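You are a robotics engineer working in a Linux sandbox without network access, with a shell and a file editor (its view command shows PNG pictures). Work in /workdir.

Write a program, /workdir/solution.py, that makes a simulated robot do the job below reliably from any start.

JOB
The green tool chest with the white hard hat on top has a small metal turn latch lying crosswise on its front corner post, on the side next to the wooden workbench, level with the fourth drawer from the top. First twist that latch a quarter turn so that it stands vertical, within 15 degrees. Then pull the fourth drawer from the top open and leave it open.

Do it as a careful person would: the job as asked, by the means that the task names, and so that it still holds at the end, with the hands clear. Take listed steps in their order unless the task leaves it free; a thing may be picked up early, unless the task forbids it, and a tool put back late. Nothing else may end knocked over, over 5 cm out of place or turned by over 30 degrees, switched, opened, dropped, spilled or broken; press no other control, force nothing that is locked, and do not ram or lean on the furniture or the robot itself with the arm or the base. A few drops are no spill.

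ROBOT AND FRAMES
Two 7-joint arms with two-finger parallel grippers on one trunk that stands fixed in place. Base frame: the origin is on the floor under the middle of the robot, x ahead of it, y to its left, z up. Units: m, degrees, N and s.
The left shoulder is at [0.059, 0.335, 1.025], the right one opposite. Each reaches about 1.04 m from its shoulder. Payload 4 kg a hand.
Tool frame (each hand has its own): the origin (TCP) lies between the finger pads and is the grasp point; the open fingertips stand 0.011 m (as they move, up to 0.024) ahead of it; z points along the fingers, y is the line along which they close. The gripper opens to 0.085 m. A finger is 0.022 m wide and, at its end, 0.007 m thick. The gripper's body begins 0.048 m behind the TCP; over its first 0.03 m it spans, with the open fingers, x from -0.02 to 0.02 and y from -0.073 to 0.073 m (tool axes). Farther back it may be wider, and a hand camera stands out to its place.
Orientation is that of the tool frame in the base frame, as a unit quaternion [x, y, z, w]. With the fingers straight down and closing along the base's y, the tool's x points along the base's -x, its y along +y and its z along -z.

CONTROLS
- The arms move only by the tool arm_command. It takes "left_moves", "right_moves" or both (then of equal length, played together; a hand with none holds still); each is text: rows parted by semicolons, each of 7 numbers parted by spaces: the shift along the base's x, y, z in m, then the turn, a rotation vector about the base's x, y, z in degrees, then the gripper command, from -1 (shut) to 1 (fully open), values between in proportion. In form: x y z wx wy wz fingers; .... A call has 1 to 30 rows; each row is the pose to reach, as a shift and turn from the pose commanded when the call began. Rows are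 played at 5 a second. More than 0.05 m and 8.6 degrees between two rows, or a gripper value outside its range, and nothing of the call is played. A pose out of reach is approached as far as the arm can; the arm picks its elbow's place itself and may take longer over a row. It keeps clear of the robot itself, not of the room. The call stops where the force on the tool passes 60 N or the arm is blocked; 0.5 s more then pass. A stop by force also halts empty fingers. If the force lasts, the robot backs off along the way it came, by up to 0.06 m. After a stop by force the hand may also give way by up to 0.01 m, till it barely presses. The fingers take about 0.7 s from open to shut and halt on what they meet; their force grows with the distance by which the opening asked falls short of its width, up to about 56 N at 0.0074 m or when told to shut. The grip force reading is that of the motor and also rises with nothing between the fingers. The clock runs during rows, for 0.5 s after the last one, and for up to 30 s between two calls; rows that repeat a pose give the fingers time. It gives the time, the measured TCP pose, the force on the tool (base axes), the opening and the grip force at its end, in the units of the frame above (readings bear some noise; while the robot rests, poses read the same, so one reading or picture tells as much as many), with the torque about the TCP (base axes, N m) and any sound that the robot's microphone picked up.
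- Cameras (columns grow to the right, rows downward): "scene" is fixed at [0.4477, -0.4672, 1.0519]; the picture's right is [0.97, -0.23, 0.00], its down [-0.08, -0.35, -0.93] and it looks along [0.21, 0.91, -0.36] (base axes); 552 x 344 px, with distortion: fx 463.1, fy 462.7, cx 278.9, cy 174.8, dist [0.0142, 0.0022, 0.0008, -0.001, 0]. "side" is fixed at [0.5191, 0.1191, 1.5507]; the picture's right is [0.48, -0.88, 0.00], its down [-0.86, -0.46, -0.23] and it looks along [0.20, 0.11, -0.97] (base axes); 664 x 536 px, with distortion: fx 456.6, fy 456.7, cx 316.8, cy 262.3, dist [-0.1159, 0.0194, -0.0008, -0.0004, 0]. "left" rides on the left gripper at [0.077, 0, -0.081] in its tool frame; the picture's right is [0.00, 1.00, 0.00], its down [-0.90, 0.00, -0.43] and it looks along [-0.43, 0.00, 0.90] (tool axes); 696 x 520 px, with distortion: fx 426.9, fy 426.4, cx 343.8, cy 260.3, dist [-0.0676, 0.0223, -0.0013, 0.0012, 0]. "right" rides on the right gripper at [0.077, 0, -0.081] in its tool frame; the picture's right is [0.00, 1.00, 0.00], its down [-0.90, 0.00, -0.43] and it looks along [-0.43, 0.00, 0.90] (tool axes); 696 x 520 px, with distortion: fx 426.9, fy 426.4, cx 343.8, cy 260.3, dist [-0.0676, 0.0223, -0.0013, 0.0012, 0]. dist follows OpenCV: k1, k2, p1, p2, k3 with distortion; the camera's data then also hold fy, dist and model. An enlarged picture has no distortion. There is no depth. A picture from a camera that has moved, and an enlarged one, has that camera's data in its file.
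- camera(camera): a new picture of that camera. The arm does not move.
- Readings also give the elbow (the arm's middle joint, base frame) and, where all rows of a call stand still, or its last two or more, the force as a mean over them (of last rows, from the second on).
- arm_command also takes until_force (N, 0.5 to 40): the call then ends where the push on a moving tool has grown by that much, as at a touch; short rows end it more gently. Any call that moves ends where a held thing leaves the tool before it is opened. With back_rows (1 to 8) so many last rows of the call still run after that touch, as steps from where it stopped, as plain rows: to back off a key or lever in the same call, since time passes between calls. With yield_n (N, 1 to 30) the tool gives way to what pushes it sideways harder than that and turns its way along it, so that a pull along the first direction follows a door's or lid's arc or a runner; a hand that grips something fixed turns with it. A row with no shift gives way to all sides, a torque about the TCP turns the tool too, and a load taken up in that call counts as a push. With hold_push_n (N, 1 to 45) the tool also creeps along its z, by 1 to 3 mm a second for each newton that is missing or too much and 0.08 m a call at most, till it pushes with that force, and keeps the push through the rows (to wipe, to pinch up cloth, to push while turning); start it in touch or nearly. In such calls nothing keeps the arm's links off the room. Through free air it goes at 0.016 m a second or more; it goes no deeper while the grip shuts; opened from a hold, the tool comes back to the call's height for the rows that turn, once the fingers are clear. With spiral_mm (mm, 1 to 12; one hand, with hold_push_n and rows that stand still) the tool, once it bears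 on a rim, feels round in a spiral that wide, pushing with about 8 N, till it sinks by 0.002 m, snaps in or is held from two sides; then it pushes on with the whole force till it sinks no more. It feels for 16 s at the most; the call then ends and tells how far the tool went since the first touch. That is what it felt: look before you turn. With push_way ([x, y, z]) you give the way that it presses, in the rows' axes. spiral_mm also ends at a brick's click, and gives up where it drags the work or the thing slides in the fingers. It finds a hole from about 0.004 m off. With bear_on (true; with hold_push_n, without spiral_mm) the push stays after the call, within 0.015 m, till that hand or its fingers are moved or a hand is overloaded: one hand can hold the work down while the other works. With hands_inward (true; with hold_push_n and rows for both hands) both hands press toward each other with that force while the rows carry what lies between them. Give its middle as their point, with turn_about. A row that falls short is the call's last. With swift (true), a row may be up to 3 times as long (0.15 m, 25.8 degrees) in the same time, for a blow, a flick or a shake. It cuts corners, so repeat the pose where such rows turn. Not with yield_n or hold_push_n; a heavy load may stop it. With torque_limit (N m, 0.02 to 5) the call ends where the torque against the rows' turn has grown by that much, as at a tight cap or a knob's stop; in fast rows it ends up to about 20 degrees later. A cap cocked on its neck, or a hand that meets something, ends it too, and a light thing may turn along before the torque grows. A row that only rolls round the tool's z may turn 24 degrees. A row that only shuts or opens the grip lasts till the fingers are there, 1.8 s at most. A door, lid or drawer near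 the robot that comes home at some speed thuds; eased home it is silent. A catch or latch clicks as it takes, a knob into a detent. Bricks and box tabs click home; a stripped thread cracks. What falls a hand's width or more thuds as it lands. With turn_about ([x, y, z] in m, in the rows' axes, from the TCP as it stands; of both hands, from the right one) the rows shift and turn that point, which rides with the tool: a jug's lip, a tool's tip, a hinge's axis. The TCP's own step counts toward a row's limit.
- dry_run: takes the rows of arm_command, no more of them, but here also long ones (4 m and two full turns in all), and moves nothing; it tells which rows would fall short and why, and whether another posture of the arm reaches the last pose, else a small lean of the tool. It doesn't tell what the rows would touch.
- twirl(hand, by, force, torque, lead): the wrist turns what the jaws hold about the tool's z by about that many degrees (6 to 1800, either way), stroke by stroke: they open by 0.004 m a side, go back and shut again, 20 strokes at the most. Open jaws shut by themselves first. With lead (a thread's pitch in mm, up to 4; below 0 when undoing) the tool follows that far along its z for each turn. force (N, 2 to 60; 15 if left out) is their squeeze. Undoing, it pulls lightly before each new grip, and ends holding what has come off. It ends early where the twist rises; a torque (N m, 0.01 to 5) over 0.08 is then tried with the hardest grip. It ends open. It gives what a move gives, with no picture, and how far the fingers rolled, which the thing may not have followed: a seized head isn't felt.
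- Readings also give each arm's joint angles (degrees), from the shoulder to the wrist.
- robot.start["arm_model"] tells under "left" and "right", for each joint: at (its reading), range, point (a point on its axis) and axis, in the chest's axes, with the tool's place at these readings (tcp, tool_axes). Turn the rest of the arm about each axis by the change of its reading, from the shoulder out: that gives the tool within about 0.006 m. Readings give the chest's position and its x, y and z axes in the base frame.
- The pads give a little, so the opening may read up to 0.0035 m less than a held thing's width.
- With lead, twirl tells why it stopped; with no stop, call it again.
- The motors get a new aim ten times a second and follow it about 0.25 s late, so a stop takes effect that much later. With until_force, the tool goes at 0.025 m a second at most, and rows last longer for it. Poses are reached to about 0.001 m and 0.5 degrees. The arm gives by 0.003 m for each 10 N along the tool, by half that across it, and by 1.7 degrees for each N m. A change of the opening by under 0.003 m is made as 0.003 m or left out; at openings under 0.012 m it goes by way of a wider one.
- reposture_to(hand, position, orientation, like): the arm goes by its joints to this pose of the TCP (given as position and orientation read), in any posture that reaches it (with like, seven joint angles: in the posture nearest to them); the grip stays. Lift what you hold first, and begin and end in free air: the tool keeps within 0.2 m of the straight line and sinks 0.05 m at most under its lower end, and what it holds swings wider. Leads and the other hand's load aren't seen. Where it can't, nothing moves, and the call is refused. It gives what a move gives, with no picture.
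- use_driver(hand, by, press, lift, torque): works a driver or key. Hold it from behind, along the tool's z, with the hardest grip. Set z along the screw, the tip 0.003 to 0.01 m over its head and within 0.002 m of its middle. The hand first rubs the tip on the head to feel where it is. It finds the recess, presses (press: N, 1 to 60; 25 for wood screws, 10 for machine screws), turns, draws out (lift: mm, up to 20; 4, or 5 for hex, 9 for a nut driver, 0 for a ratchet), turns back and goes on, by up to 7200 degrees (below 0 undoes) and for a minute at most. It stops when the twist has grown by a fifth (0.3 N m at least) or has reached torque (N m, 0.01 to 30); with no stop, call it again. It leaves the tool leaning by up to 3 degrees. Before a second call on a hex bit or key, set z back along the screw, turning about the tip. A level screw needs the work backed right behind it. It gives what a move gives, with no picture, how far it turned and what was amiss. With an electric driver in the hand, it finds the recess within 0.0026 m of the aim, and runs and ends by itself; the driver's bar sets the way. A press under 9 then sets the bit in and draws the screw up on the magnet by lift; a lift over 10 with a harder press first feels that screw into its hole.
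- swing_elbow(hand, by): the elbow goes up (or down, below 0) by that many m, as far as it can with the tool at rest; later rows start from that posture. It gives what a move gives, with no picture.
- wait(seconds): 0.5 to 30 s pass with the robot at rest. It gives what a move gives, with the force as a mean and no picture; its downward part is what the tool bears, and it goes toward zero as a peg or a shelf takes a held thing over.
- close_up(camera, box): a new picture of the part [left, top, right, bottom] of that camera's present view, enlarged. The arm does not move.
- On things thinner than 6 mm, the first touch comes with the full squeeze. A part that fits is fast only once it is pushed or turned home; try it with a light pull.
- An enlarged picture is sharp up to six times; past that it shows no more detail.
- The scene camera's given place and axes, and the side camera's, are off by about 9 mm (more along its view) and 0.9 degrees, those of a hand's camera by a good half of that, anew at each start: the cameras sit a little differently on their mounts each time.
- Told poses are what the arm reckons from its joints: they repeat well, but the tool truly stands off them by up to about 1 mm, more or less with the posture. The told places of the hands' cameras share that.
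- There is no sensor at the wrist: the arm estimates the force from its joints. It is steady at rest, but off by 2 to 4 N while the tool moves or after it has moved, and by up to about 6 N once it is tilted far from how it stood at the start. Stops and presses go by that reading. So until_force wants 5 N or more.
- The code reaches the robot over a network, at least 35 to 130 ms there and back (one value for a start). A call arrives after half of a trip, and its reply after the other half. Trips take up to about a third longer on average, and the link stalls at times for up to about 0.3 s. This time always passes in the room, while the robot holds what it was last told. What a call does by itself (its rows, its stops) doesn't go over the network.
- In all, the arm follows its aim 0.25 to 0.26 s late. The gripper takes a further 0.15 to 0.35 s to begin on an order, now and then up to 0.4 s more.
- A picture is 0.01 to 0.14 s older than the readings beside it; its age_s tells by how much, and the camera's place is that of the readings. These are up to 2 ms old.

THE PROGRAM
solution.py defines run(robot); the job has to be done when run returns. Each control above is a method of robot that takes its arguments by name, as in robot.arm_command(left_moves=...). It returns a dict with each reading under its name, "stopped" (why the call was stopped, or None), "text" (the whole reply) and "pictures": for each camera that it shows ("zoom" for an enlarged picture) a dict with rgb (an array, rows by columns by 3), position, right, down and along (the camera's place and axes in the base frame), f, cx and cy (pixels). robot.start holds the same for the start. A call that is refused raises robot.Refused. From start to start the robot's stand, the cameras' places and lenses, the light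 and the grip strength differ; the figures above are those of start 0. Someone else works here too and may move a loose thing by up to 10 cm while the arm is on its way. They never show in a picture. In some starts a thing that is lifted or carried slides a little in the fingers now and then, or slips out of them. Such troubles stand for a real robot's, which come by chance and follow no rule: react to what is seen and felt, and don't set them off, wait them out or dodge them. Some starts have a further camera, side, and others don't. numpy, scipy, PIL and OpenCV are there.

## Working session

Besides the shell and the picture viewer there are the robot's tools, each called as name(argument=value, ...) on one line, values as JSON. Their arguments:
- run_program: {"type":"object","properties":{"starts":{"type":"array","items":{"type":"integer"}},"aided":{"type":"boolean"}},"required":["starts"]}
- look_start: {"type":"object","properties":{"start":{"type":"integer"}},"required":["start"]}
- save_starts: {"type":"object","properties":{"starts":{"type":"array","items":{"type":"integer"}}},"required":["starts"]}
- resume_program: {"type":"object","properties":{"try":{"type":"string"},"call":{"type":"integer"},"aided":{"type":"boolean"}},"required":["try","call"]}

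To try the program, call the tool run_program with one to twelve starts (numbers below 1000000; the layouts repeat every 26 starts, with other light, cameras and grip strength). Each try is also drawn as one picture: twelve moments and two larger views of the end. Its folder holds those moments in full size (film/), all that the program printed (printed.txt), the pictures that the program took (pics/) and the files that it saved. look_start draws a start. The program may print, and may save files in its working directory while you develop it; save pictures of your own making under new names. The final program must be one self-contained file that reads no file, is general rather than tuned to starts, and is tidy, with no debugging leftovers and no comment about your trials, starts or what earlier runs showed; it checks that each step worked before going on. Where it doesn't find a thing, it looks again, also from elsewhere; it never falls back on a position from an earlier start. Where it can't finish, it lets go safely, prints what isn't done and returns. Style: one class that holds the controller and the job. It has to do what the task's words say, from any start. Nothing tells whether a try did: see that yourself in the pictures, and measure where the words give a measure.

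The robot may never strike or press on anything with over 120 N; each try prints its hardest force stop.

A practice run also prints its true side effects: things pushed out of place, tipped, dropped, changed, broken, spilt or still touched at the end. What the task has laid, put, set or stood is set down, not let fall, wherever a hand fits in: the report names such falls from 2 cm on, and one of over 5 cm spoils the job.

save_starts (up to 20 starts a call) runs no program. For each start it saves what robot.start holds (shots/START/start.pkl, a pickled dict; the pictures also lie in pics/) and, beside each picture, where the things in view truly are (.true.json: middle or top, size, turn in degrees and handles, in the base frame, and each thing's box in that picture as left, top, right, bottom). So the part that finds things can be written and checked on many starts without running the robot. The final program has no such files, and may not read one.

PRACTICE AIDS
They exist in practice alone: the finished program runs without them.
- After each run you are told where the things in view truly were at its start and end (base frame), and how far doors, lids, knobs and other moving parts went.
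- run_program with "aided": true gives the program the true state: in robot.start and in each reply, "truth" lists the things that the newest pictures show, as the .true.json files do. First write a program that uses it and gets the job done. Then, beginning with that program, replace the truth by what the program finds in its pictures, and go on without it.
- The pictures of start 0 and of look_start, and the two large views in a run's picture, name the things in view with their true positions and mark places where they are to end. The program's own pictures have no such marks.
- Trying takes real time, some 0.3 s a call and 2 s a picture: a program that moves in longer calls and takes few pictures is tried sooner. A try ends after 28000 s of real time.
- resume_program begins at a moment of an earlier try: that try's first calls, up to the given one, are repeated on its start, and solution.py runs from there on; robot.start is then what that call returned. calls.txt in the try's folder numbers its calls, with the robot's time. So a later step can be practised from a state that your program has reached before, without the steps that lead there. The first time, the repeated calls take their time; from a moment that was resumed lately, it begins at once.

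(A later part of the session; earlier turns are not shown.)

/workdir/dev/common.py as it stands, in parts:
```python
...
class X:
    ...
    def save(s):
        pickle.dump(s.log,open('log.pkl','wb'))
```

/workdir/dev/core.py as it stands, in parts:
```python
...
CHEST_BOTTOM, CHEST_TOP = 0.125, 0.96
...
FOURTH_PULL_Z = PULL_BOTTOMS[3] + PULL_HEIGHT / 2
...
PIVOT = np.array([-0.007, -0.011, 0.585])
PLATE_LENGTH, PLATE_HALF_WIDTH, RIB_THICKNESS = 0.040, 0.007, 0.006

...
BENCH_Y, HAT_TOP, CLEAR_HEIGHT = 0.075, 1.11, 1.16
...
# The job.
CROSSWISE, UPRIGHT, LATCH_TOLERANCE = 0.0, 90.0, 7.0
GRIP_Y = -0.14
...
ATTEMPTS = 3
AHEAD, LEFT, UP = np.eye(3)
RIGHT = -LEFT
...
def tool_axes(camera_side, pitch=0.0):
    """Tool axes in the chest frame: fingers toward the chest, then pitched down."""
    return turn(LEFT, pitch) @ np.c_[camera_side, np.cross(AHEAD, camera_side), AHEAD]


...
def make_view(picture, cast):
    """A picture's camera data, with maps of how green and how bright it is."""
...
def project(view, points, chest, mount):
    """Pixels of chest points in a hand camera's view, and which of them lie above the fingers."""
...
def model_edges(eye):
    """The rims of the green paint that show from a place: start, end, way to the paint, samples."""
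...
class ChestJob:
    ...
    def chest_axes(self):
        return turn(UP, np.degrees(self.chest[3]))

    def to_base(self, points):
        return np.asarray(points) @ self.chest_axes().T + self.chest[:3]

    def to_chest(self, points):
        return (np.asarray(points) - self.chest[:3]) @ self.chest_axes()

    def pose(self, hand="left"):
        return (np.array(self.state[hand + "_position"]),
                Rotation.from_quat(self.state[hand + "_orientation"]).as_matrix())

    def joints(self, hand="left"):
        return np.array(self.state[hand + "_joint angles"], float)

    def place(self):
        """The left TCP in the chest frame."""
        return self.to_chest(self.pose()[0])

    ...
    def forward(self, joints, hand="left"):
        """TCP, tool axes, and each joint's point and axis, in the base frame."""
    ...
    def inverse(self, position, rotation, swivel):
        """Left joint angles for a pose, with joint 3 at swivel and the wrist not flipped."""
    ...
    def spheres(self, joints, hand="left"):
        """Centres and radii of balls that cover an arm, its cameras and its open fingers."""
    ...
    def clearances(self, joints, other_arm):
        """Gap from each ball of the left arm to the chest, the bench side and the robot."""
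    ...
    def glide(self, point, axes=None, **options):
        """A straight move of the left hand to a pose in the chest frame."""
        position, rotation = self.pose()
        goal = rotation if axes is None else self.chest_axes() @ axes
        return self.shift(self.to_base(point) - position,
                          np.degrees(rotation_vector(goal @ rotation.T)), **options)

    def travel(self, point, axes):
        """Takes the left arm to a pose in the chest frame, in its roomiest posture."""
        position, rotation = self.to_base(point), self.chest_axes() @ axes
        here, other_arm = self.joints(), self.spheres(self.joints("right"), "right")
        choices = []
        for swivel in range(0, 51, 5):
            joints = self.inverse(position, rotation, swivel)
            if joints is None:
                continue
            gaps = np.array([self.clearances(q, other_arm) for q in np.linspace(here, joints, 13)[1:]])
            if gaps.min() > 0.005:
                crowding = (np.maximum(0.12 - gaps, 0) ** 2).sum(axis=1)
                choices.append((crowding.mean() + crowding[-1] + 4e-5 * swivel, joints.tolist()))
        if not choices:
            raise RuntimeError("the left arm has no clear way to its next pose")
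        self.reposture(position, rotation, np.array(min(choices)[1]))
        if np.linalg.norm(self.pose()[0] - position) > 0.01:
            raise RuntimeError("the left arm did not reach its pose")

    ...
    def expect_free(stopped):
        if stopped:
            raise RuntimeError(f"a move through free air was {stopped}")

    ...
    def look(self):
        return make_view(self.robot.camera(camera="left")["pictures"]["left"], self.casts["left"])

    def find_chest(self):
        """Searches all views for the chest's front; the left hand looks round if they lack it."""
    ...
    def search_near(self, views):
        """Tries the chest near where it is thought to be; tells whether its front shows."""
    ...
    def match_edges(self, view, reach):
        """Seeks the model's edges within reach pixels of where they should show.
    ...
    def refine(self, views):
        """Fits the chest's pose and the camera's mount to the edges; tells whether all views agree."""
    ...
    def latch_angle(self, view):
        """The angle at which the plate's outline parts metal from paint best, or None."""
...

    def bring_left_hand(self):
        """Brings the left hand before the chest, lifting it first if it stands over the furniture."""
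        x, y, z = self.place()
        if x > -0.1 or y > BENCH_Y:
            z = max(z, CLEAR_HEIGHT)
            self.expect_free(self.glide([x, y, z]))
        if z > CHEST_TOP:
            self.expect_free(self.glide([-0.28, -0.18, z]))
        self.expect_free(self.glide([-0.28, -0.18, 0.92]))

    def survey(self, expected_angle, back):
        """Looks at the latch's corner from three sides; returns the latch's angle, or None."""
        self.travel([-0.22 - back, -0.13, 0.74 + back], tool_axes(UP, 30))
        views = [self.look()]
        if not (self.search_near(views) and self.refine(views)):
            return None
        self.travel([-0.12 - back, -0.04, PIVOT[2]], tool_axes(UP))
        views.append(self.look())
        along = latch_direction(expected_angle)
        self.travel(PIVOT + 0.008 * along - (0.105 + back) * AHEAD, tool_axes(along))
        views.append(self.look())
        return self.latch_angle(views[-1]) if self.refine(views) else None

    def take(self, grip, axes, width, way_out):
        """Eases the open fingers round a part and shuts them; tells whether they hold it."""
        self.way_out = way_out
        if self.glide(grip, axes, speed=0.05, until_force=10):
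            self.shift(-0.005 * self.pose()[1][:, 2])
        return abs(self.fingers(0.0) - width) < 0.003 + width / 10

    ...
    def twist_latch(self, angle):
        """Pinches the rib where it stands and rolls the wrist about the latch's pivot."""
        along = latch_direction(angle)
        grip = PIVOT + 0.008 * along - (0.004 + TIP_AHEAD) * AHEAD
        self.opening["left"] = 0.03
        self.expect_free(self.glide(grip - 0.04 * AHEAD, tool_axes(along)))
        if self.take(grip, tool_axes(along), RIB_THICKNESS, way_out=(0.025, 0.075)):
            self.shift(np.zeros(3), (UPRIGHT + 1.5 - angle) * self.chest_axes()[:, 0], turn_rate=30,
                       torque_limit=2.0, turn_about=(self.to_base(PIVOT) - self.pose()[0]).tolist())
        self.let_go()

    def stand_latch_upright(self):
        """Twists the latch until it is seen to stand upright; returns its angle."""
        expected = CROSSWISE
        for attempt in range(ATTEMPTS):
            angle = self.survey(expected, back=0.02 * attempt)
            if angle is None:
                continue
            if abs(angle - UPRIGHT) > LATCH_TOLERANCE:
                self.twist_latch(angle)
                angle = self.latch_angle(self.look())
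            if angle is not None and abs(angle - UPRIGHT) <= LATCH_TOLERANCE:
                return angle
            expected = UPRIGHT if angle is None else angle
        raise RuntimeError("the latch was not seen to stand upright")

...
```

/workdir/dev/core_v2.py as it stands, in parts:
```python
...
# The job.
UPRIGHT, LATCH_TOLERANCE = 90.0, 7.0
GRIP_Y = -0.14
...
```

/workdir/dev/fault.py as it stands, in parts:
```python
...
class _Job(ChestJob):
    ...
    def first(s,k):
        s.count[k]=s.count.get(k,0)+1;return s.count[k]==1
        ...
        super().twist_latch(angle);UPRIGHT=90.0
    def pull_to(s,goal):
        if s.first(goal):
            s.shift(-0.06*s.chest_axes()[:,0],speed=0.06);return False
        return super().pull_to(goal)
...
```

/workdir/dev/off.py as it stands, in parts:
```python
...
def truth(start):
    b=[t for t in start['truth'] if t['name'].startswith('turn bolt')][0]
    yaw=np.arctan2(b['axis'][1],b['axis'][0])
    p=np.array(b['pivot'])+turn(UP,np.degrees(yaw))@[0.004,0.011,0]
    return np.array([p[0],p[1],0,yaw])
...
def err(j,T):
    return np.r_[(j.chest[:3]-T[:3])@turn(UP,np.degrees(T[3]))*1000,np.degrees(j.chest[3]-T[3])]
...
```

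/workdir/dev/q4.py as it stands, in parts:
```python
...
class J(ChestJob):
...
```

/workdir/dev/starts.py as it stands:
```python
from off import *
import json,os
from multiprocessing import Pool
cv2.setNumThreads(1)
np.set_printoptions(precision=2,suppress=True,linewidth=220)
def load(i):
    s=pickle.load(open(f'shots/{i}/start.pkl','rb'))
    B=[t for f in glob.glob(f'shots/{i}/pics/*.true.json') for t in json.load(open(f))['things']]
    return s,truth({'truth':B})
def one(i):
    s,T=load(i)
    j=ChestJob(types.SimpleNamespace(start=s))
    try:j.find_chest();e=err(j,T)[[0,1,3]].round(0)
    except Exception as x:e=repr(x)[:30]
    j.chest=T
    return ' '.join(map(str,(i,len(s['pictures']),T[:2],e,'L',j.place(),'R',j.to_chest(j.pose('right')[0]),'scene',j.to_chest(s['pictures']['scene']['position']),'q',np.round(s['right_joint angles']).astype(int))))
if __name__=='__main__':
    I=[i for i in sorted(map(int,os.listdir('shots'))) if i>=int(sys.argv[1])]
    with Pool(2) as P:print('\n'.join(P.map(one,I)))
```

```bash
cd /workdir; cp dev/core.py solution.py; cat runs/018_start1/trace.txt; echo; cat runs/018_start308/trace.txt
```

```text
1 arm_ 2.4 [0.44, 0.5649, 1.1608] q [-12, 20, 32, 63, -10, 99, -139] F [0.1, -1.5, -0.2] w 0.0853 [0.0, 0.0] 
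2 arm_ 3.7 [0.4398, 0.5653, 1.1599] q [-15, 4, 32, 88, -21, 72, -130] F [3.4, -1.4, 1.5] w 0.0853 [0.0, 0.0] 
4 arm_ 5.6 [0.4406, 0.5648, 1.1604] q [-29, 17, 30, 72, -33, 98, -80] F [0.9, -0.7, 1.7] w 0.0853 [0.0, 0.0] 
6 arm_ 10.1 [0.4401, 0.5651, 1.1604] q [40, 36, 119, 92, -44, 83, -151] F [1.4, -0.7, 1.2] w 0.0853 [0.0, 0.0] 
8 arm_ 14.5 [-0.455, 0.041, 1.16] q [8, 32, 82, 64, -33, 108, -119] F [-0.5, -0.2, 1.6] w 0.0853 [0.0, 0.0] 
9 arm_ 17.5 [-0.454, 0.041, 1.16] q [9, 32, 82, 64, -34, 108, -119] F [-0.2, -0.5, 1.4] w 0.0853 [0.0, 0.0] 
10 arm_ 19.7 [-0.28, -0.18, 1.16] q [14, 43, 62, 31, -42, 118, -163] F [0.5, 0.9, 1.6] w 0.0853 [0.0, 0.0] 
11 arm_ 21.7 [-0.28, -0.18, 0.919] q [28, 50, 61, 76, -43, 79, -148] F [0.8, -1.0, 1.5] w 0.0853 [0.0, 0.0] 

1 arm_ 2.2 [0.5761, 0.09, 1.1599] q [20, 44, -28, 21, 21, 116, 150] F [1.2, -1.8, 1.5] w 0.0853 [0.0, 0.0] 
2 arm_ 3.6 [0.5762, 0.0896, 1.1599] q [15, 22, -28, 66, 27, 75, 138] F [-0.3, -0.5, 0.7] w 0.0853 [0.0, 0.0] 
4 arm_ 5.8 [0.576, 0.0907, 1.1602] q [-19, 37, -81, 67, 40, 78, 175] F [-1.5, -1.1, 2.2] w 0.0853 [0.0, 0.0] 
6 arm_ 8.9 [0.5759, 0.0894, 1.1602] q [23, 38, -41, 43, 51, 106, 91] F [-2.0, -1.5, 0.9] w 0.0853 [0.0, 0.0] 
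8 arm_ 13.2 [-0.246, 0.05, 1.16] q [17, 46, -46, 21, 36, 118, 146] F [-0.2, -1.0, 1.1] w 0.0853 [0.0, 0.0] 
9 arm_ 15.3 [-0.246, 0.051, 1.16] q [17, 46, -46, 21, 36, 117, 146] F [-1.4, -0.2, 1.2] w 0.0853 [0.0, 0.0] 
10 arm_ 17.3 [-0.28, -0.18, 1.16] q [29, 34, -49, 48, 26, 106, 115] F [-2.4, -0.9, 1.5] w 0.0853 [0.0, 0.0] 
11 arm_ 19.2 [-0.28, -0.18, 0.92] q [23, 40, -46, 85, 30, 67, 107] F [0.1, 0.7, 1.0] w 0.0853 [0.0, 0.0] 
12 repo 27.3 [-0.22, -0.131, 0.74] q [41, 66, -1, 131, 3, -77, 2] F [-0.3, -1.6, 1.6] w 0.0853 [0.0, 0.0] 
14 repo 30.9 [-0.12, -0.04, 0.585] q [43, 109, 19, 77, -4, -96, -18] F [-2.2, 0.3, 0.1] w 0.0853 [0.0, 0.0] 
16 repo 35.8 [-0.112, -0.019, 0.585] q [49, 112, 30, 75, -14, -93, 61] F [-1.7, -2.0, 2.8] w 0.0853 [0.0, 0.0] 
18 arm_ 37.5 [-0.076, -0.018, 0.585] q [48, 112, 31, 69, -14, -87, 62] F [-1.8, -1.2, 3.3] w 0.0299 [0.0, 0.0] 
19 arm_ 39.7 [-0.035, -0.019, 0.585] q [47, 112, 31, 62, -13, -80, 63] F [-1.6, -0.3, 0.6] w 0.0299 [0.0, 0.0] 
20 arm_ 41.5 [-0.035, -0.02, 0.585] q [47, 112, 31, 61, -13, -79, 63] F [0.5, -1.2, 0.2] w 0.006 [0.0, 0.0] 
21 arm_ 43.8 [-0.035, -0.016, 0.578] q [53, 117, 44, 60, -26, -76, 105] F [-2.4, -2.0, 5.4] w 0.006 [50.8, 0.0] 
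22 arm_ 45.4 [-0.035, -0.016, 0.578] q [53, 117, 44, 60, -26, -76, 105] F [-1.4, -1.0, 0.9] w 0.0247 [51.1, 0.0] 
23 arm_ 46.9 [-0.11, -0.017, 0.578] q [57, 118, 42, 74, -28, -88, 101] F [0.2, -3.3, 1.3] w 0.0247 [51.1, 0.0] 
25 repo 55.3 [-0.24, -0.13, 0.76] q [77, 76, 46, 136, 9, -83, -47] F [-1.0, 0.5, -0.3] w 0.0247 [51.1, 0.0] 
27 repo 59.1 [-0.14, -0.04, 0.585] q [48, 111, 24, 80, -10, -98, -24] F [-1.4, -1.0, 1.0] w 0.0247 [51.1, 0.0] 
29 repo 66.7 [-0.132, -0.016, 0.579] q [49, 114, 31, 76, -16, -95, 111] F [-2.9, 1.5, 0.7] w 0.0247 [51.1, 0.0] 
31 repo 75.3 [-0.26, -0.13, 0.78] q [71, 69, 40, 139, 12, -84, -38] F [-1.1, 0.1, 3.9] w 0.0247 [51.1, 0.0] 
33 repo 79.0 [-0.16, -0.04, 0.585] q [44, 110, 19, 83, -5, -102, -19] F [-1.3, -1.5, 1.0] w 0.0247 [51.1, 0.0] 
35 repo 86.4 [-0.152, -0.016, 0.578] q [50, 114, 31, 80, -16, -98, 110] F [0.0, -1.3, 1.8] w 0.0247 [51.1, 0.0] 
37 arm_ 88.6 [-0.076, -0.016, 0.579] q [48, 114, 32, 67, -15, -86, 111] F [-1.6, -0.1, -0.1] w 0.0299 [51.1, 0.0] 
38 arm_ 90.8 [-0.034, -0.016, 0.579] q [47, 114, 33, 59, -14, -78, 112] F [-1.5, -1.5, -0.7] w 0.0299 [51.1, 0.0] 
39 arm_ 92.7 [-0.036, -0.017, 0.579] q [47, 114, 33, 59, -14, -79, 112] F [-6.4, 2.0, 1.5] w 0.006 [50.4, 0.0] 
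40 arm_ 94.7 [-0.036, -0.012, 0.577] q [52, 117, 44, 59, -24, -76, 145] F [-5.6, 0.0, 3.2] w 0.006 [90.0, 0.0] 
41 arm_ 97.0 [-0.035, -0.011, 0.577] q [52, 117, 44, 58, -24, -76, 146] F [-0.8, 0.7, 0.6] w 0.0247 [90.0, 0.0] 
42 arm_ 98.4 [-0.11, -0.01, 0.577] q [55, 118, 41, 73, -25, -89, 142] F [-2.1, 0.1, -1.1] w 0.0247 [90.0, 0.0] 
44 repo 102.0 [-0.102, -0.14, 0.635] q [45, 101, 1, 86, 0, -96, 89] F [-1.4, -1.4, 1.1] w 0.0247 [90.0, 0.0] 
45 arm_ 103.7 [-0.102, -0.14, 0.636] q [45, 101, 1, 86, 0, -96, 89] F [-1.4, -1.4, 1.0] w 0.0499 [90.0, 0.0] 
46 arm_ 107.1 [-0.033, -0.14, 0.635] q [45, 100, 2, 73, 0, -84, 88] F [-0.7, 0.2, 1.8] w 0.0499 [90.0, 0.0] 
47 arm_ 108.8 [-0.033, -0.14, 0.636] q [45, 101, 2, 73, 0, -84, 88] F [-1.6, -0.3, 3.7] w 0.0231 [90.0, 0.0] 
48 arm_ 110.4 [-0.092, -0.141, 0.636] q [45, 101, 1, 84, 1, -95, 89] F [-1.0, -1.8, 4.8] w 0.0231 [90.0, 0.0592] 
49 arm_ 112.0 [-0.093, -0.141, 0.635] q [44, 100, 1, 84, 1, -94, 89] F [-0.5, 0.4, 0.2] w 0.0499 [90.0, 0.0592] 
50 arm_ 112.9 [-0.133, -0.14, 0.636] q [45, 101, 1, 91, 1, -102, 89] F [-0.4, 0.3, 1.1] w 0.0499 [90.0, 0.0592] 
51 arm_ 117.5 [-0.031, -0.14, 0.635] q [45, 101, 2, 73, 0, -83, 88] F [-1.6, -1.7, -0.7] w 0.0499 [90.0, 0.0] 
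52 arm_ 119.2 [-0.031, -0.14, 0.636] q [45, 101, 2, 72, 0, -84, 88] F [-2.4, -0.6, 2.1] w 0.0231 [90.0, 0.0] 
53 arm_ 122.2 [-0.171, -0.141, 0.636] q [45, 103, 1, 95, 0, -110, 89] F [-0.4, -5.3, 3.2] w 0.0231 [90.0, 0.1399] 
54 arm_ 124.2 [-0.171, -0.141, 0.636] q [45, 103, 1, 95, 0, -110, 89] F [-1.3, -0.3, 0.2] w 0.0497 [90.0, 0.1399] 
55 arm_ 125.2 [-0.212, -0.14, 0.634] q [45, 105, 2, 101, 0, -116, 89] F [-0.3, -0.8, 0.7] w 0.0497 [90.0, 0.1399] 
56 arm_ 127.3 [-0.221, -0.14, 0.77] q [45, 49, 2, 125, 4, -39, 88] F [-2.0, 0.1, 0.8] w 0.0497 [90.0, 0.1399] 
  (pretend refusal)
57 repo 130.7 [-0.174, -0.131, 0.756] q [44, 49, 0, 96, 5, 12, 87] F [-0.3, -1.0, 1.4] w 0.0497 [90.0, 0.1399] 
58 repo 134.1 [-0.19, -0.14, 0.85] q [44, 49, -2, 67, 2, 64, 90] F [-0.8, -0.8, 2.9] w 0.0497 [90.0, 0.1399] 
59 arm_ 135.2 [-0.149, -0.14, 0.77] q [44, 61, -2, 58, 2, 61, 90] F [-1.2, -1.2, 1.9] w 0.0497 [90.0, 0.1399] 
  seen 0.1415000000000001
61 arm_ 136.5 [-0.171, -0.11, 0.819] q [40, 54, -3, 63, 3, 63, 92] F [-0.5, -0.4, 1.8] w 0.0497 [90.0, 0.1399] 
  seen 0.1415000000000001
63 arm_ 138.2 [-0.15, -0.14, 0.695] q [44, 67, -2, 59, 1, 54, 90] F [-0.8, -1.6, 1.7] w 0.0788 [90.0, 0.1399] 
64 arm_ 141.2 [-0.151, -0.14, 0.636] q [44, 73, -2, 58, 2, 49, 90] F [0.9, -1.2, 1.2] w 0.0788 [90.0, 0.1399] 
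65 arm_ 143.4 [-0.15, -0.14, 0.636] q [44, 73, -1, 58, 2, 49, 89] F [-0.8, 1.2, 0.4] w 0.0541 [90.0, 0.139] 
66 arm_ 145.0 [-0.21, -0.141, 0.636] q [44, 66, -2, 76, 3, 37, 88] F [0.4, -2.4, 2.7] w 0.0536 [90.0, 0.1992] 
67 arm_ 146.6 [-0.21, -0.14, 0.636] q [44, 66, -2, 76, 3, 38, 89] F [-0.1, 0.3, -0.6] w 0.0785 [90.0, 0.1993] 
68 arm_ 148.7 [-0.21, -0.14, 0.767] q [43, 53, -2, 76, 3, 50, 89] F [-2.4, -0.5, -0.5] w 0.0785 [90.0, 0.1993] 
  seen 0.19950000000000015
70 arm_ 150.0 [-0.208, -0.14, 0.694] q [43, 61, -3, 76, 3, 44, 89] F [-1.1, 0.7, 1.6] w 0.0785 [90.0, 0.1993] 
71 arm_ 153.0 [-0.209, -0.14, 0.635] q [44, 67, -1, 75, 2, 39, 90] F [-0.3, -1.4, 1.5] w 0.0785 [90.0, 0.1993] 
72 arm_ 155.4 [-0.209, -0.14, 0.636] q [44, 67, -1, 75, 2, 39, 89] F [2.2, -1.4, 1.6] w 0.0541 [90.0, 0.1977] 
73 arm_ 158.8 [-0.369, -0.141, 0.635] q [43, 57, -1, 111, 4, 11, 87] F [-3.7, -5.4, 2.5] w 0.0536 [90.0, 0.3572] 
74 arm_ 161.0 [-0.369, -0.141, 0.635] q [43, 57, -1, 111, 4, 11, 87] F [-0.4, -0.9, 1.6] w 0.0785 [90.0, 0.3574] 
75 arm_ 162.9 [-0.371, -0.14, 0.766] q [41, 40, -4, 112, 5, 29, 87] F [-2.0, -0.5, 1.7] w 0.0785 [90.0, 0.3574] 
  seen 0.35750000000000026
```

View /workdir/runs/018_start1/film.png

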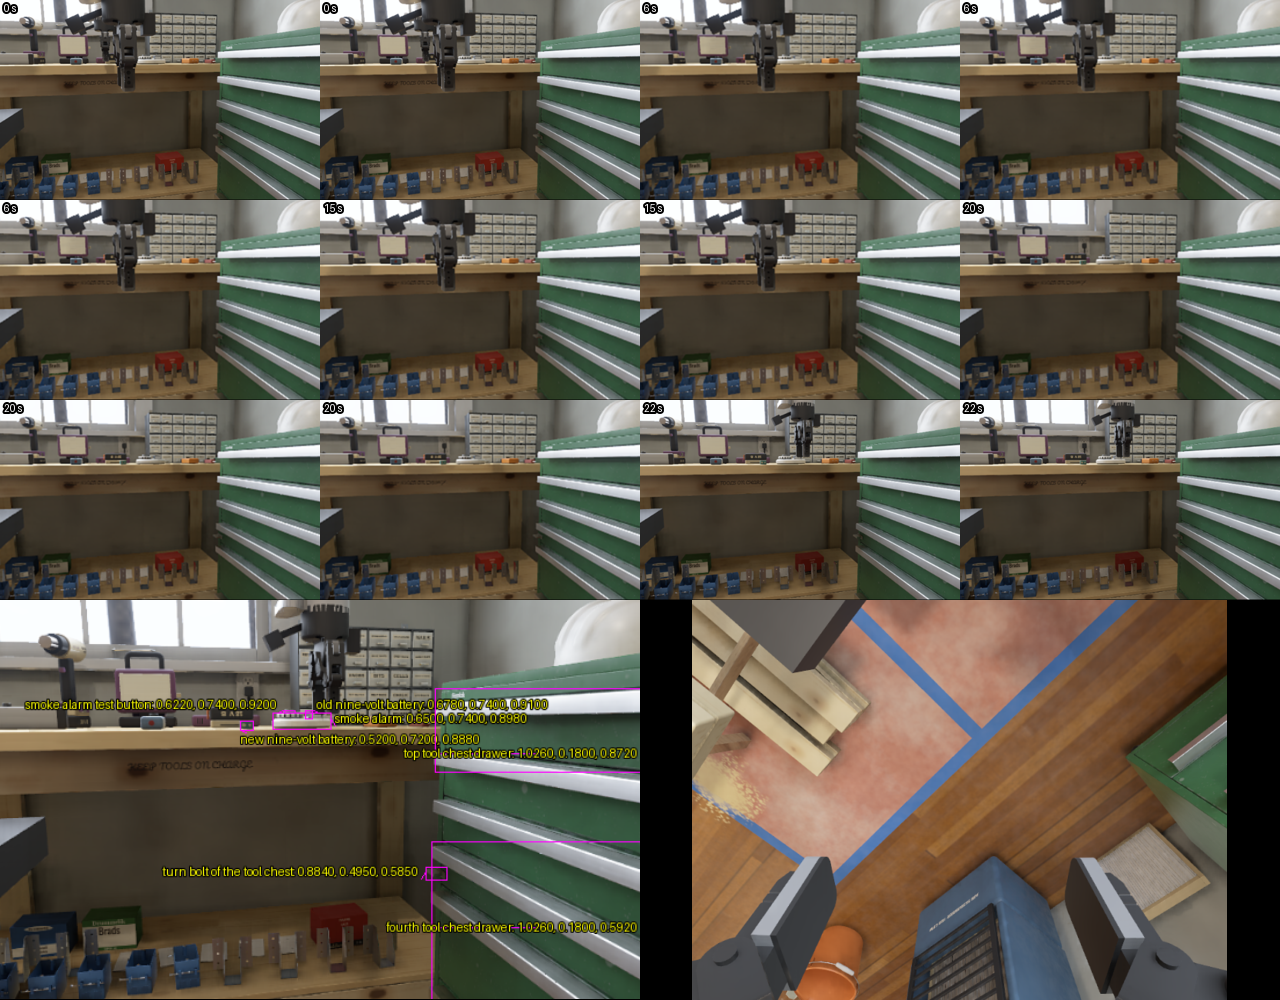

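```bash
cd /workdir; export OMP_NUM_THREADS=1 OPENBLAS_NUM_THREADS=1; ls runs/018_start308/pics | head -40
cat > dev/q6.py <<'EOF'
from off import *
def best(j,here,point,axes,other):
    j.state=dict(j.state,**{'left_joint angles':here});out=[]
    for sw in range(0,51,5):
        q=j.inverse(j.to_base(point),j.chest_axes()@axes,sw)
        if q is None:out.append(np.nan);continue
        g=np.array([j.clearances(x,other) for x in np.linspace(here,q,25)[1:]]);out.append(g.min()*1000)
    return np.array(out).round()
for f in sorted(glob.glob('runs/00[78]_start*/log.pkl')):
    L=[x for x in pickle.load(open(f,'rb')) if x[0]!='camera']
    j=ChestJob(types.SimpleNamespace(start=L[0][2]));j.chest=truth(L[0][2]);j.state=L[2][2];other=j.spheres(j.joints('right'),'right')
    print(f.split('/')[1].ljust(12),np.round(j.joints()).astype(int),best(j,j.joints(),[-0.22,-0.13,0.74],tool_axes(UP,30),other))
    if 'start1/' in f:
        here=np.array([28, 50, 61, 76, -43, 79, -148.]);print('swung',best(j,here,[-0.22,-0.13,0.74],tool_axes(UP,30),other))
        q=j.inverse(j.to_base([-0.22,-0.13,0.74]),j.chest_axes()@tool_axes(UP,30),0)
        for x in np.linspace(here,q,9):print((j.to_chest(j.forward(x)[0])*1000).round(),(j.clearances(x,other)*1000).round())
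EOF
python dev/q6.py
```

```text
000_left.json
000_left.png
000_right.json
000_right.png
000_scene.json
000_scene.png
000_side.json
000_side.png
003_left.json
003_left.png
006_left.json
006_left.png
008_left.json
008_left.png
017_left.json
017_left.png
019_left.json
019_left.png
022_left.json
022_left.png
031_left.json
031_left.png
034_left.json
034_left.png
036_left.json
036_left.png
039_left.json
039_left.png
042_left.json
042_left.png
044_left.json
044_left.png
047_left.json
047_left.png
056_left.json
056_left.png
079_left.json
079_left.png
081_left.json
081_left.png
007_start1   [  12   41   26   73  -18   70 -166] [47. 44. 41. 39. 37. 35. 32. 30. 28. 25. 22.]
swung [-18. -20. -21. -23. -23. -23. -23. -23. -23. -22. -21.]
[-289. -178.  913.] [318. 373. 414. 395. 415. 348. 280. 213. 204. 201. 202. 256. 232. 174. 223. 223.]
[-276. -103.  855.] [309. 359. 396. 416. 396. 330. 264. 199. 201. 174. 145. 168. 135. 107. 201. 148.]
[-270.  -41.  806.] [299. 345. 377. 421. 382. 321. 263. 206. 162. 119.  95.  95.  58.  60. 134.  86.]
[-265.    2.  767.] [288. 329. 357. 396. 351. 287. 224. 163. 122.  87.  61.  47.   4.  38.  78.  43.]
[-257.   21.  734.] [277. 313. 335. 369. 322. 256. 192. 134. 103.  74.  45.  30. -18.  41.  40.  24.]
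[-246.   14.  710.] [265. 295. 313. 342. 294. 229. 169. 123. 104.  77.  50.  38.  -5.  68.  25.  31.]
[-233.  -19.  698.] [253. 278. 290. 315. 268. 206. 155. 124. 114.  94.  73.  69.  39. 114.  38.  64.]
[-224.  -71.  706.] [241. 259. 267. 287. 243. 188. 149. 133. 133. 122. 111. 115. 105. 169.  74. 116.]
[-220. -130.  740.] [228. 241. 243. 260. 221. 174. 147. 145. 155. 155. 155. 165. 175. 189. 125. 155.]
007_start2   [ 50  41  -6  70   5  69 123] [83. 83. 82. 82. 83. 83. 83. 83. 84. 85. 85.]
007_start5   [ 42  34 -12  84   7  63 125] [102. 102. 103. 104. 105. 107. 109.  97.  81.  68.  58.]
008_start12  [ 36  36 -21  84  14  64 120] [105. 106. 107. 109. 110. 112. 114. 110. 101.  98.  98.]
008_start14  [ 48  41 -11  71   8  69 121] [84. 84. 84. 84. 84. 85. 85. 85. 86. 87. 88.]
008_start16  [ 52  41  -3  71   2  69 125] [83. 83. 82. 82. 82. 83. 83. 83. 84. 85. 85.]
008_start22  [ 40  35 -15  84  10  63 123] [103. 104. 105. 106. 107. 109. 111. 109. 100.  98.  99.]
008_start3   [  20   44   41   73  -28   73 -159] [20. 18. 16. 14. 13. 11. 10.  9.  8.  6.  4.]
008_start4   [  12   41   26   73  -18   70 -166] [48. 45. 43. 40. 38. 36. 33. 31. 29. 26. 22.]
008_start6   [  15   42   30   73  -20   70 -164] [41. 38. 35. 33. 31. 29. 27. 25. 23. 21. 18.]
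008_start7   [  17   42   34   74  -23   71 -162] [35. 33. 30. 28. 26. 24. 23. 21. 19. 17. 14.]
008_start8   [ 50  41  -6  71   4  69 123] [87. 87. 87. 87. 87. 87. 88. 88. 89. 89. 90.]
008_start9   [  20   44   42   74  -29   73 -158] [20. 18. 15. 14. 12. 11.  9.  8.  7.  6.  4.]
```

```bash
cd /workdir; export OMP_NUM_THREADS=1 OPENBLAS_NUM_THREADS=1
cat > dev/q7.py <<'EOF'
exec(open('dev/q4.py').read().split("for f in")[0])
for f in ['runs/007_start1/log.pkl','runs/007_start2/log.pkl','runs/007_start5/log.pkl']:
    L=[x for x in pickle.load(open(f,'rb')) if x[0]!='camera'];print(f)
    j=J(types.SimpleNamespace(start=L[0][2]));j.chest=truth(L[0][2])
    for sw in (-60,-30,0,40,70):
        j.state=L[2][2];q=j.inverse(*j.pose(),sw)
        if q is None:print('  no',sw);continue
        j.state=dict(j.state,**{'left_joint angles':q})
        T(j,[-0.28,-0.18,0.92],tool_axes(UP,90));T(j,[-0.22,-0.13,0.74],tool_axes(UP,30))
EOF
python dev/q7.py
cat > dev/re.py <<'EOF'
EOF
rm dev/re.py
cat > dev/resurvey.py <<'EOF'
from starts import *
from PIL import Image
d='runs/018_start308/pics/'
def pic(n):
    p=json.load(open(d+n+'.json'));p['rgb']=np.array(Image.open(d+n+'.png').convert('RGB'));return p
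s,T=load(308);j=ChestJob(types.SimpleNamespace(start=s));j.find_chest()
print(pic('017_left').keys())
for names in (('017','019','022'),('034','036','039'),('042','044','047')):
    V=[make_view(pic(n+'_left'),j.casts['left']) for n in names]
    print(names,j.search_near(V[:1]),j.refine(V[:1]),j.refine(V),err(j,T),j.latch_angle(V[2]),[(len(r),n) for r,n in (j.match_edges(v,3) for v in V)])
EOF
python dev/resurvey.py
```

```text
runs/007_start1/log.pkl
    [-28  53 -60  71  45  79 152] -> [-1 40  0 73  0 68  1] sink  27 off  37 gap 130
    [-1 40  0 73  0 68  1] -> [-10  64   0 120  10 -64   1] sink  17 off  34 gap  89
    [-17  43 -30  72  21  70 166] -> [-1 40  0 73  0 68  1] sink   7 off   8 gap 130
    [-1 40  0 73  0 68  1] -> [-10  64   0 120  10 -64   1] sink  17 off  34 gap  89
  no 0
    [  19   43   40   74  -28   72 -159] -> [-1 40  0 73  0 68  1] sink  12 off  15 gap 130
    [-1 40  0 73  0 68  1] -> [-10  64   0 120  10 -64   1] sink  17 off  34 gap  89
    [  30   54   70   74  -50   84 -145] -> [-1 40  0 73  0 68  1] sink  37 off  50 gap 128
    [-1 40  0 73  0 68  1] -> [-10  64   0 120  10 -64   1] sink  17 off  34 gap  89
runs/007_start2/log.pkl
    [ 28  54 -60  69  45  81  97] -> [54 41  0 71  0 69 -9] sink  27 off  37 gap  51
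    [54 41  0 71  0 69 -9] -> [ 51  64   0 120  -5 -65   0] sink  18 off  55 gap  89
    [ 39  44 -30  70  22  72 112] -> [54 41  0 71  0 69 -9] sink   7 off   8 gap  56
    [54 41  0 71  0 69 -9] -> [ 51  64   0 120  -5 -65   0] sink  18 off  55 gap  89
    [ 54  41   0  70   0  69 126] -> [54 41  0 71  0 69 -9] sink   0 off   0 gap  57
    [54 41  0 71  0 69 -9] -> [ 51  64   0 120  -5 -65   0] sink  18 off  55 gap  89
    [ 74  45  40  72 -28  74 146] -> [54 41  0 71  0 69 -9] sink  12 off  15 gap  61
    [54 41  0 71  0 69 -9] -> [ 51  64   0 120  -5 -65   0] sink  18 off  55 gap  89
    [ 84  55  70  72 -50  85 160] -> [54 41  0 71  0 69 -9] sink  37 off  50 gap  81
    [54 41  0 71  0 69 -9] -> [ 51  64   0 120  -5 -65   0] sink  18 off  55 gap  89
runs/007_start5/log.pkl
    [ 18  48 -60  83  42  74  99] -> [49 34  0 84  0 62 -4] sink  27 off  36 gap  96
    [49 34  0 84  0 62 -4] -> [ 42  66   0 129   3 -75   1] sink  22 off  40 gap  87
    [ 31  37 -30  83  20  65 116] -> [49 34  0 84  0 62 -4] sink   6 off   8 gap 102
    [49 34  0 84  0 62 -4] -> [ 42  66   0 129   3 -75   1] sink  22 off  40 gap  87
    [ 49  34   0  84   0  62 131] -> [49 34  0 84  0 62 -4] sink   0 off   0 gap 103
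    [49 34  0 84  0 62 -4] -> [ 42  66   0 129   3 -75   1] sink  22 off  40 gap  87
    [ 72  37  40  85 -25  67 152] -> [49 34  0 84  0 62 -4] sink  11 off  13 gap  62
    [49 34  0 84  0 62 -4] -> [ 42  66   0 129   3 -75   1] sink  22 off  40 gap  87
    the left arm has no clear way to its next pose
    the left arm has no clear way to its next pose
dict_keys(['position', 'right', 'down', 'along', 'f', 'cx', 'cy', 'fy', 'dist', 'model', 'age_s', 'rgb'])
('017', '019', '022') True True True [-1.32  0.54  0.02 -0.07] 0.5 [(132, 134), (28, 30), (51, 59)]
('034', '036', '039') True True False [ 4.94 -0.18  0.   -0.56] 54.5 [(135, 137), (20, 32), (22, 62)]
('042', '044', '047') True True True [ 0.68  1.04 -0.38 -0.35] 50.0 [(136, 138), (37, 39), (40, 72)]
```

```bash
cd /workdir; export OMP_NUM_THREADS=1 OPENBLAS_NUM_THREADS=1
cat >> dev/resurvey.py <<'EOF'
V=[make_view(pic(n+'_left'),j.casts['left']) for n in ('017','019','022')];j.refine(V)
ims=[]
for n in ('022','031','036','039','047','056'):
    p=pic(n+'_left');v=make_view(p,j.casts['left']);im=p['rgb'].copy()
    for a,b,_,c in model_edges(j.to_chest(v['position'])):
        px,seen=project(v,np.linspace(a,b,c),j.chest,j.mount)
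        for x in px[seen]:cv2.circle(im,tuple(int(t) for t in x.round()),2,(255,0,0),-1)
    rows,ns=j.match_edges(v,3)
    for r in rows:cv2.circle(im,tuple(int(t) for t in r[3:5].round()),2,(255,255,0),-1)
    cv2.putText(im,f'{n} {len(rows)}/{ns} a={j.latch_angle(v)}',(5,510),0,0.8,(0,255,255),2);ims.append(im)
Image.fromarray(np.vstack([np.hstack(ims[:3]),np.hstack(ims[3:])])).resize((1566,780)).save('dev/resurvey.png')
EOF
python dev/resurvey.py >/dev/null
```

```text
(no output)
```

View /workdir/dev/resurvey.png

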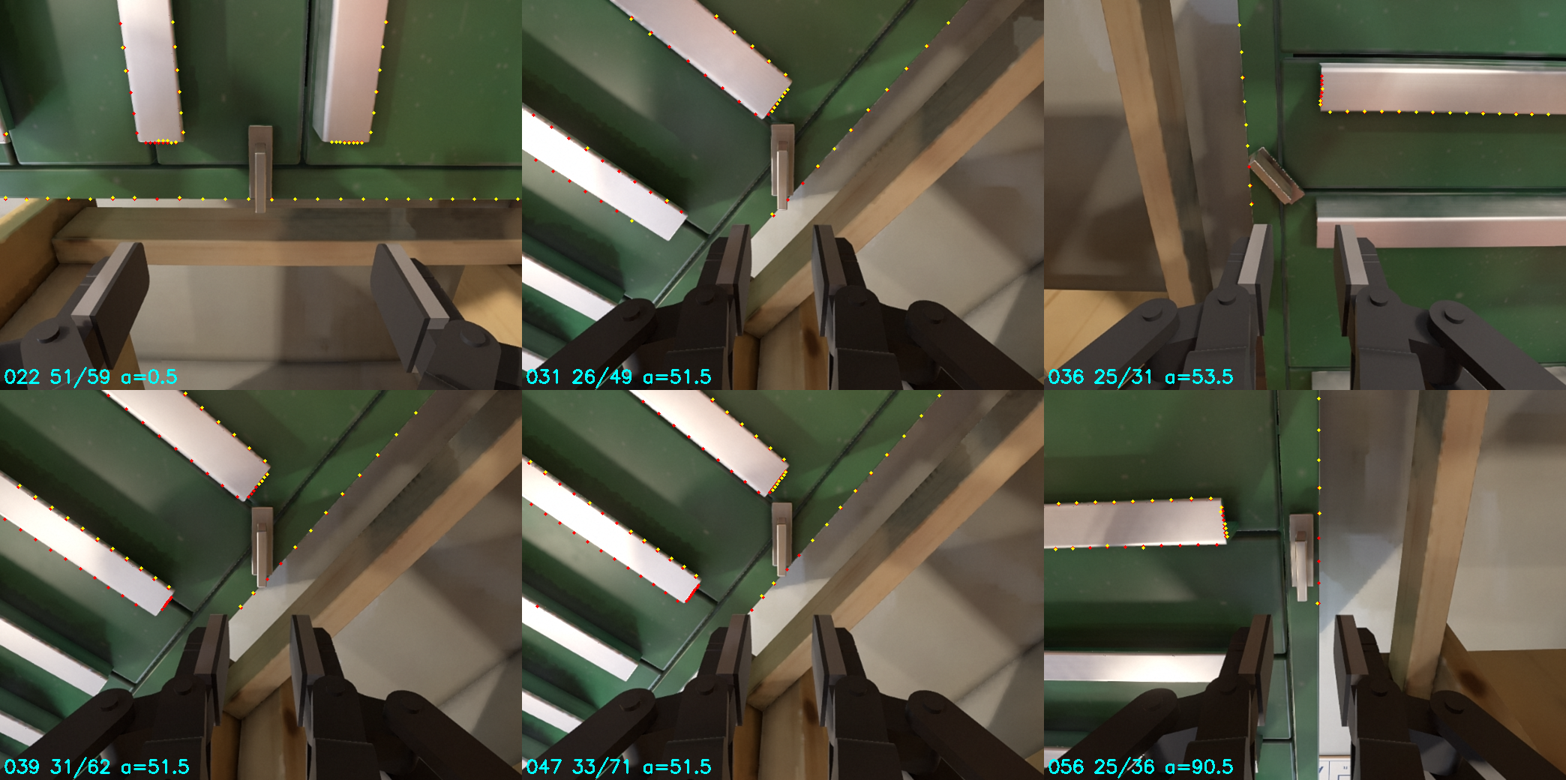

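```bash
cd /workdir; export OMP_NUM_THREADS=1 OPENBLAS_NUM_THREADS=1
cat > dev/q8.py <<'EOF'
from off import *
def best(j,point,axes):
    here=j.joints();other=j.spheres(j.joints('right'),'right');out=[]
    for sw in range(0,51,5):
        q=j.inverse(j.to_base(point),j.chest_axes()@axes,sw)
        if q is None:out.append(np.nan);continue
        g=np.array([j.clearances(x,other) for x in np.linspace(here,q,13)[1:]]);out.append(g.min()*1000)
    return np.array(out).round()
for f in sorted(glob.glob('runs/00[78]_start*/log.pkl')):
    L=[x for x in pickle.load(open(f,'rb')) if x[0]!='camera']
    j=ChestJob(types.SimpleNamespace(start=L[0][2]));j.chest=truth(L[0][2]);j.state=L[11][2]
    print(f.split('/')[1].ljust(12),np.round(j.joints()).astype(int),(j.place()*1000).round(),best(j,[-0.102,GRIP_Y,FOURTH_PULL_Z],tool_axes(RIGHT)))
EOF
python dev/q8.py
```

```text
007_start1   [  6 121  53  61 -29 -78 137] [-111.  -10.  577.] [ 3.  5.  7.  9. 10. 12. 13. 14. 15. 16. 17.]
007_start2   [ 64 119  47  67 -36 -76 141] [-110.  -12.  578.] [  8.  10.  11.  13.  14.  15.  16.  16.  11.  -2. -13.]
007_start5   [ 59 120  45  74 -30 -86 138] [-110.  -12.  579.] [  8.   9.  11.  12.  14.  15.  16.  16.  14.  -4. -24.]
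008_start12  [ 59 121  46  74 -32 -86 137] [-110.  -11.  578.] [  6.   8.  10.  11.  12.  14.  15.  15.  14.  -4. -24.]
008_start14  [ 64 119  46  67 -35 -76 142] [-109.  -13.  576.] [  9.  11.  12.  14.  15.  16.  17.  18.  11.  -2. -13.]
008_start16  [ 64 119  46  67 -35 -76 141] [-111.  -11.  576.] [  8.  10.  11.  12.  14.  15.  16.  16.  11.  -2. -13.]
008_start22  [ 60 121  46  74 -32 -86 137] [-110.  -11.  577.] [  7.   9.  10.  12.  13.  14.  15.  16.  14.  -5. -24.]
008_start3   [  6 121  53  61 -29 -78 137] [-110.  -11.  577.] [ 2.  4.  6.  7.  9. 11. 12. 13. 14. 15. 16.]
008_start4   [  6 121  53  61 -29 -78 137] [-110.  -11.  578.] [ 2.  4.  6.  8. 10. 11. 13. 14. 15. 16. 16.]
008_start6   [  6 122  53  61 -30 -78 138] [-110.  -12.  576.] [ 3.  5.  7.  9. 10. 12. 13. 15. 16. 17. 17.]
008_start7   [  7 121  53  62 -29 -78 137] [-110.  -11.  578.] [ 4.  6.  8.  9. 11. 13. 14. 15. 16. 17. 18.]
008_start8   [ 63 119  47  67 -35 -76 141] [-110.  -11.  578.] [  6.   8.   9.  11.  12.  13.  14.  15.  11.  -2. -13.]
008_start9   [  6 121  53  61 -30 -78 137] [-110.  -10.  578.] [ 2.  4.  6.  8.  9. 11. 12. 13. 14. 15. 16.]
```

```bash
cd /workdir; export OMP_NUM_THREADS=1 OPENBLAS_NUM_THREADS=1
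python - <<'EOF'
s=open('dev/core.py').read()
s=s.replace("if gaps.min() > 0.005:","if gaps.min() > 0:")
old=s[s.index("    def bring_left_hand(self):"):s.index("    def take(self")]
new='''    def bring_left_hand(self):
        """Brings the left hand before the chest, over any furniture, and turns its camera to it."""
        ready = [-0.28, -0.18, 0.92]
        x, y, z = self.place()
        if x > -0.1 or y > BENCH_Y:
            z = max(z, CLEAR_HEIGHT)
            self.expect_free(self.glide([x, y, z]))
        if z > CHEST_TOP:
            self.expect_free(self.glide([*ready[:2], z]))
        self.expect_free(self.glide(ready))
        self.travel(ready, tool_axes(UP, 90))

    def survey(self, back):
        """Looks at the latch's corner from three sides; returns the latch's angle, or None."""
        self.travel([-0.22 - back, -0.13, 0.74 + back], tool_axes(UP, 30))
        views = [self.look()]
        if not (self.search_near(views) and self.refine(views)):
            return None
        self.travel([-0.12 - back, -0.04, PIVOT[2]], tool_axes(UP))
        views.append(self.look())
        self.travel(PIVOT + RIB_OFFSET * RIGHT - (0.105 + back) * AHEAD, tool_axes(RIGHT))
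        views.append(self.look())
        return self.latch_angle(views[-1]) if self.refine(views) else None

'''
s=s.replace(old,new)
s=s.replace("grip = PIVOT + 0.008 * along -","grip = PIVOT + RIB_OFFSET * along -")
s=s.replace("PLATE_LENGTH, PLATE_HALF_WIDTH, RIB_THICKNESS = 0.040, 0.007, 0.006","PLATE_LENGTH, PLATE_HALF_WIDTH = 0.040, 0.007\nRIB_OFFSET, RIB_THICKNESS = 0.008, 0.006")
old=s[s.index("        expected = CROSSWISE\n"):s.index('        raise RuntimeError("the latch was not seen')]
new='''        for attempt in range(ATTEMPTS):
            angle = self.survey(back=0.02 * attempt)
            if angle is not None and abs(angle - UPRIGHT) > LATCH_TOLERANCE:
                self.twist_latch(angle)
                angle = self.latch_angle(self.look())
            if angle is not None and abs(angle - UPRIGHT) <= LATCH_TOLERANCE:
                return angle
'''
s=s.replace(old,new)
s=s.replace("CROSSWISE, UPRIGHT, LATCH_TOLERANCE = 0.0, 90.0, 7.0","UPRIGHT, LATCH_TOLERANCE = 90.0, 7.0")
open('dev/core.py','w').write(s)
s=open('dev/fault.py').read()
s=s.replace("    def pull_to(s,goal):",'''    def latch_angle(s,v):
        a=super().latch_angle(v);print('  angle',a,file=s.robot.out,flush=True)
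        return None if a is not None and a>80 and s.first('angle') else a
    def refine(s,v):
        a=super().refine(v);print('  refine',a,file=s.robot.out,flush=True);return a
    def pull_to(s,goal):''')
open('dev/fault.py','w').write(s)
EOF
cat dev/core.py dev/fault.py > solution.py
```

```text
(no output)
```

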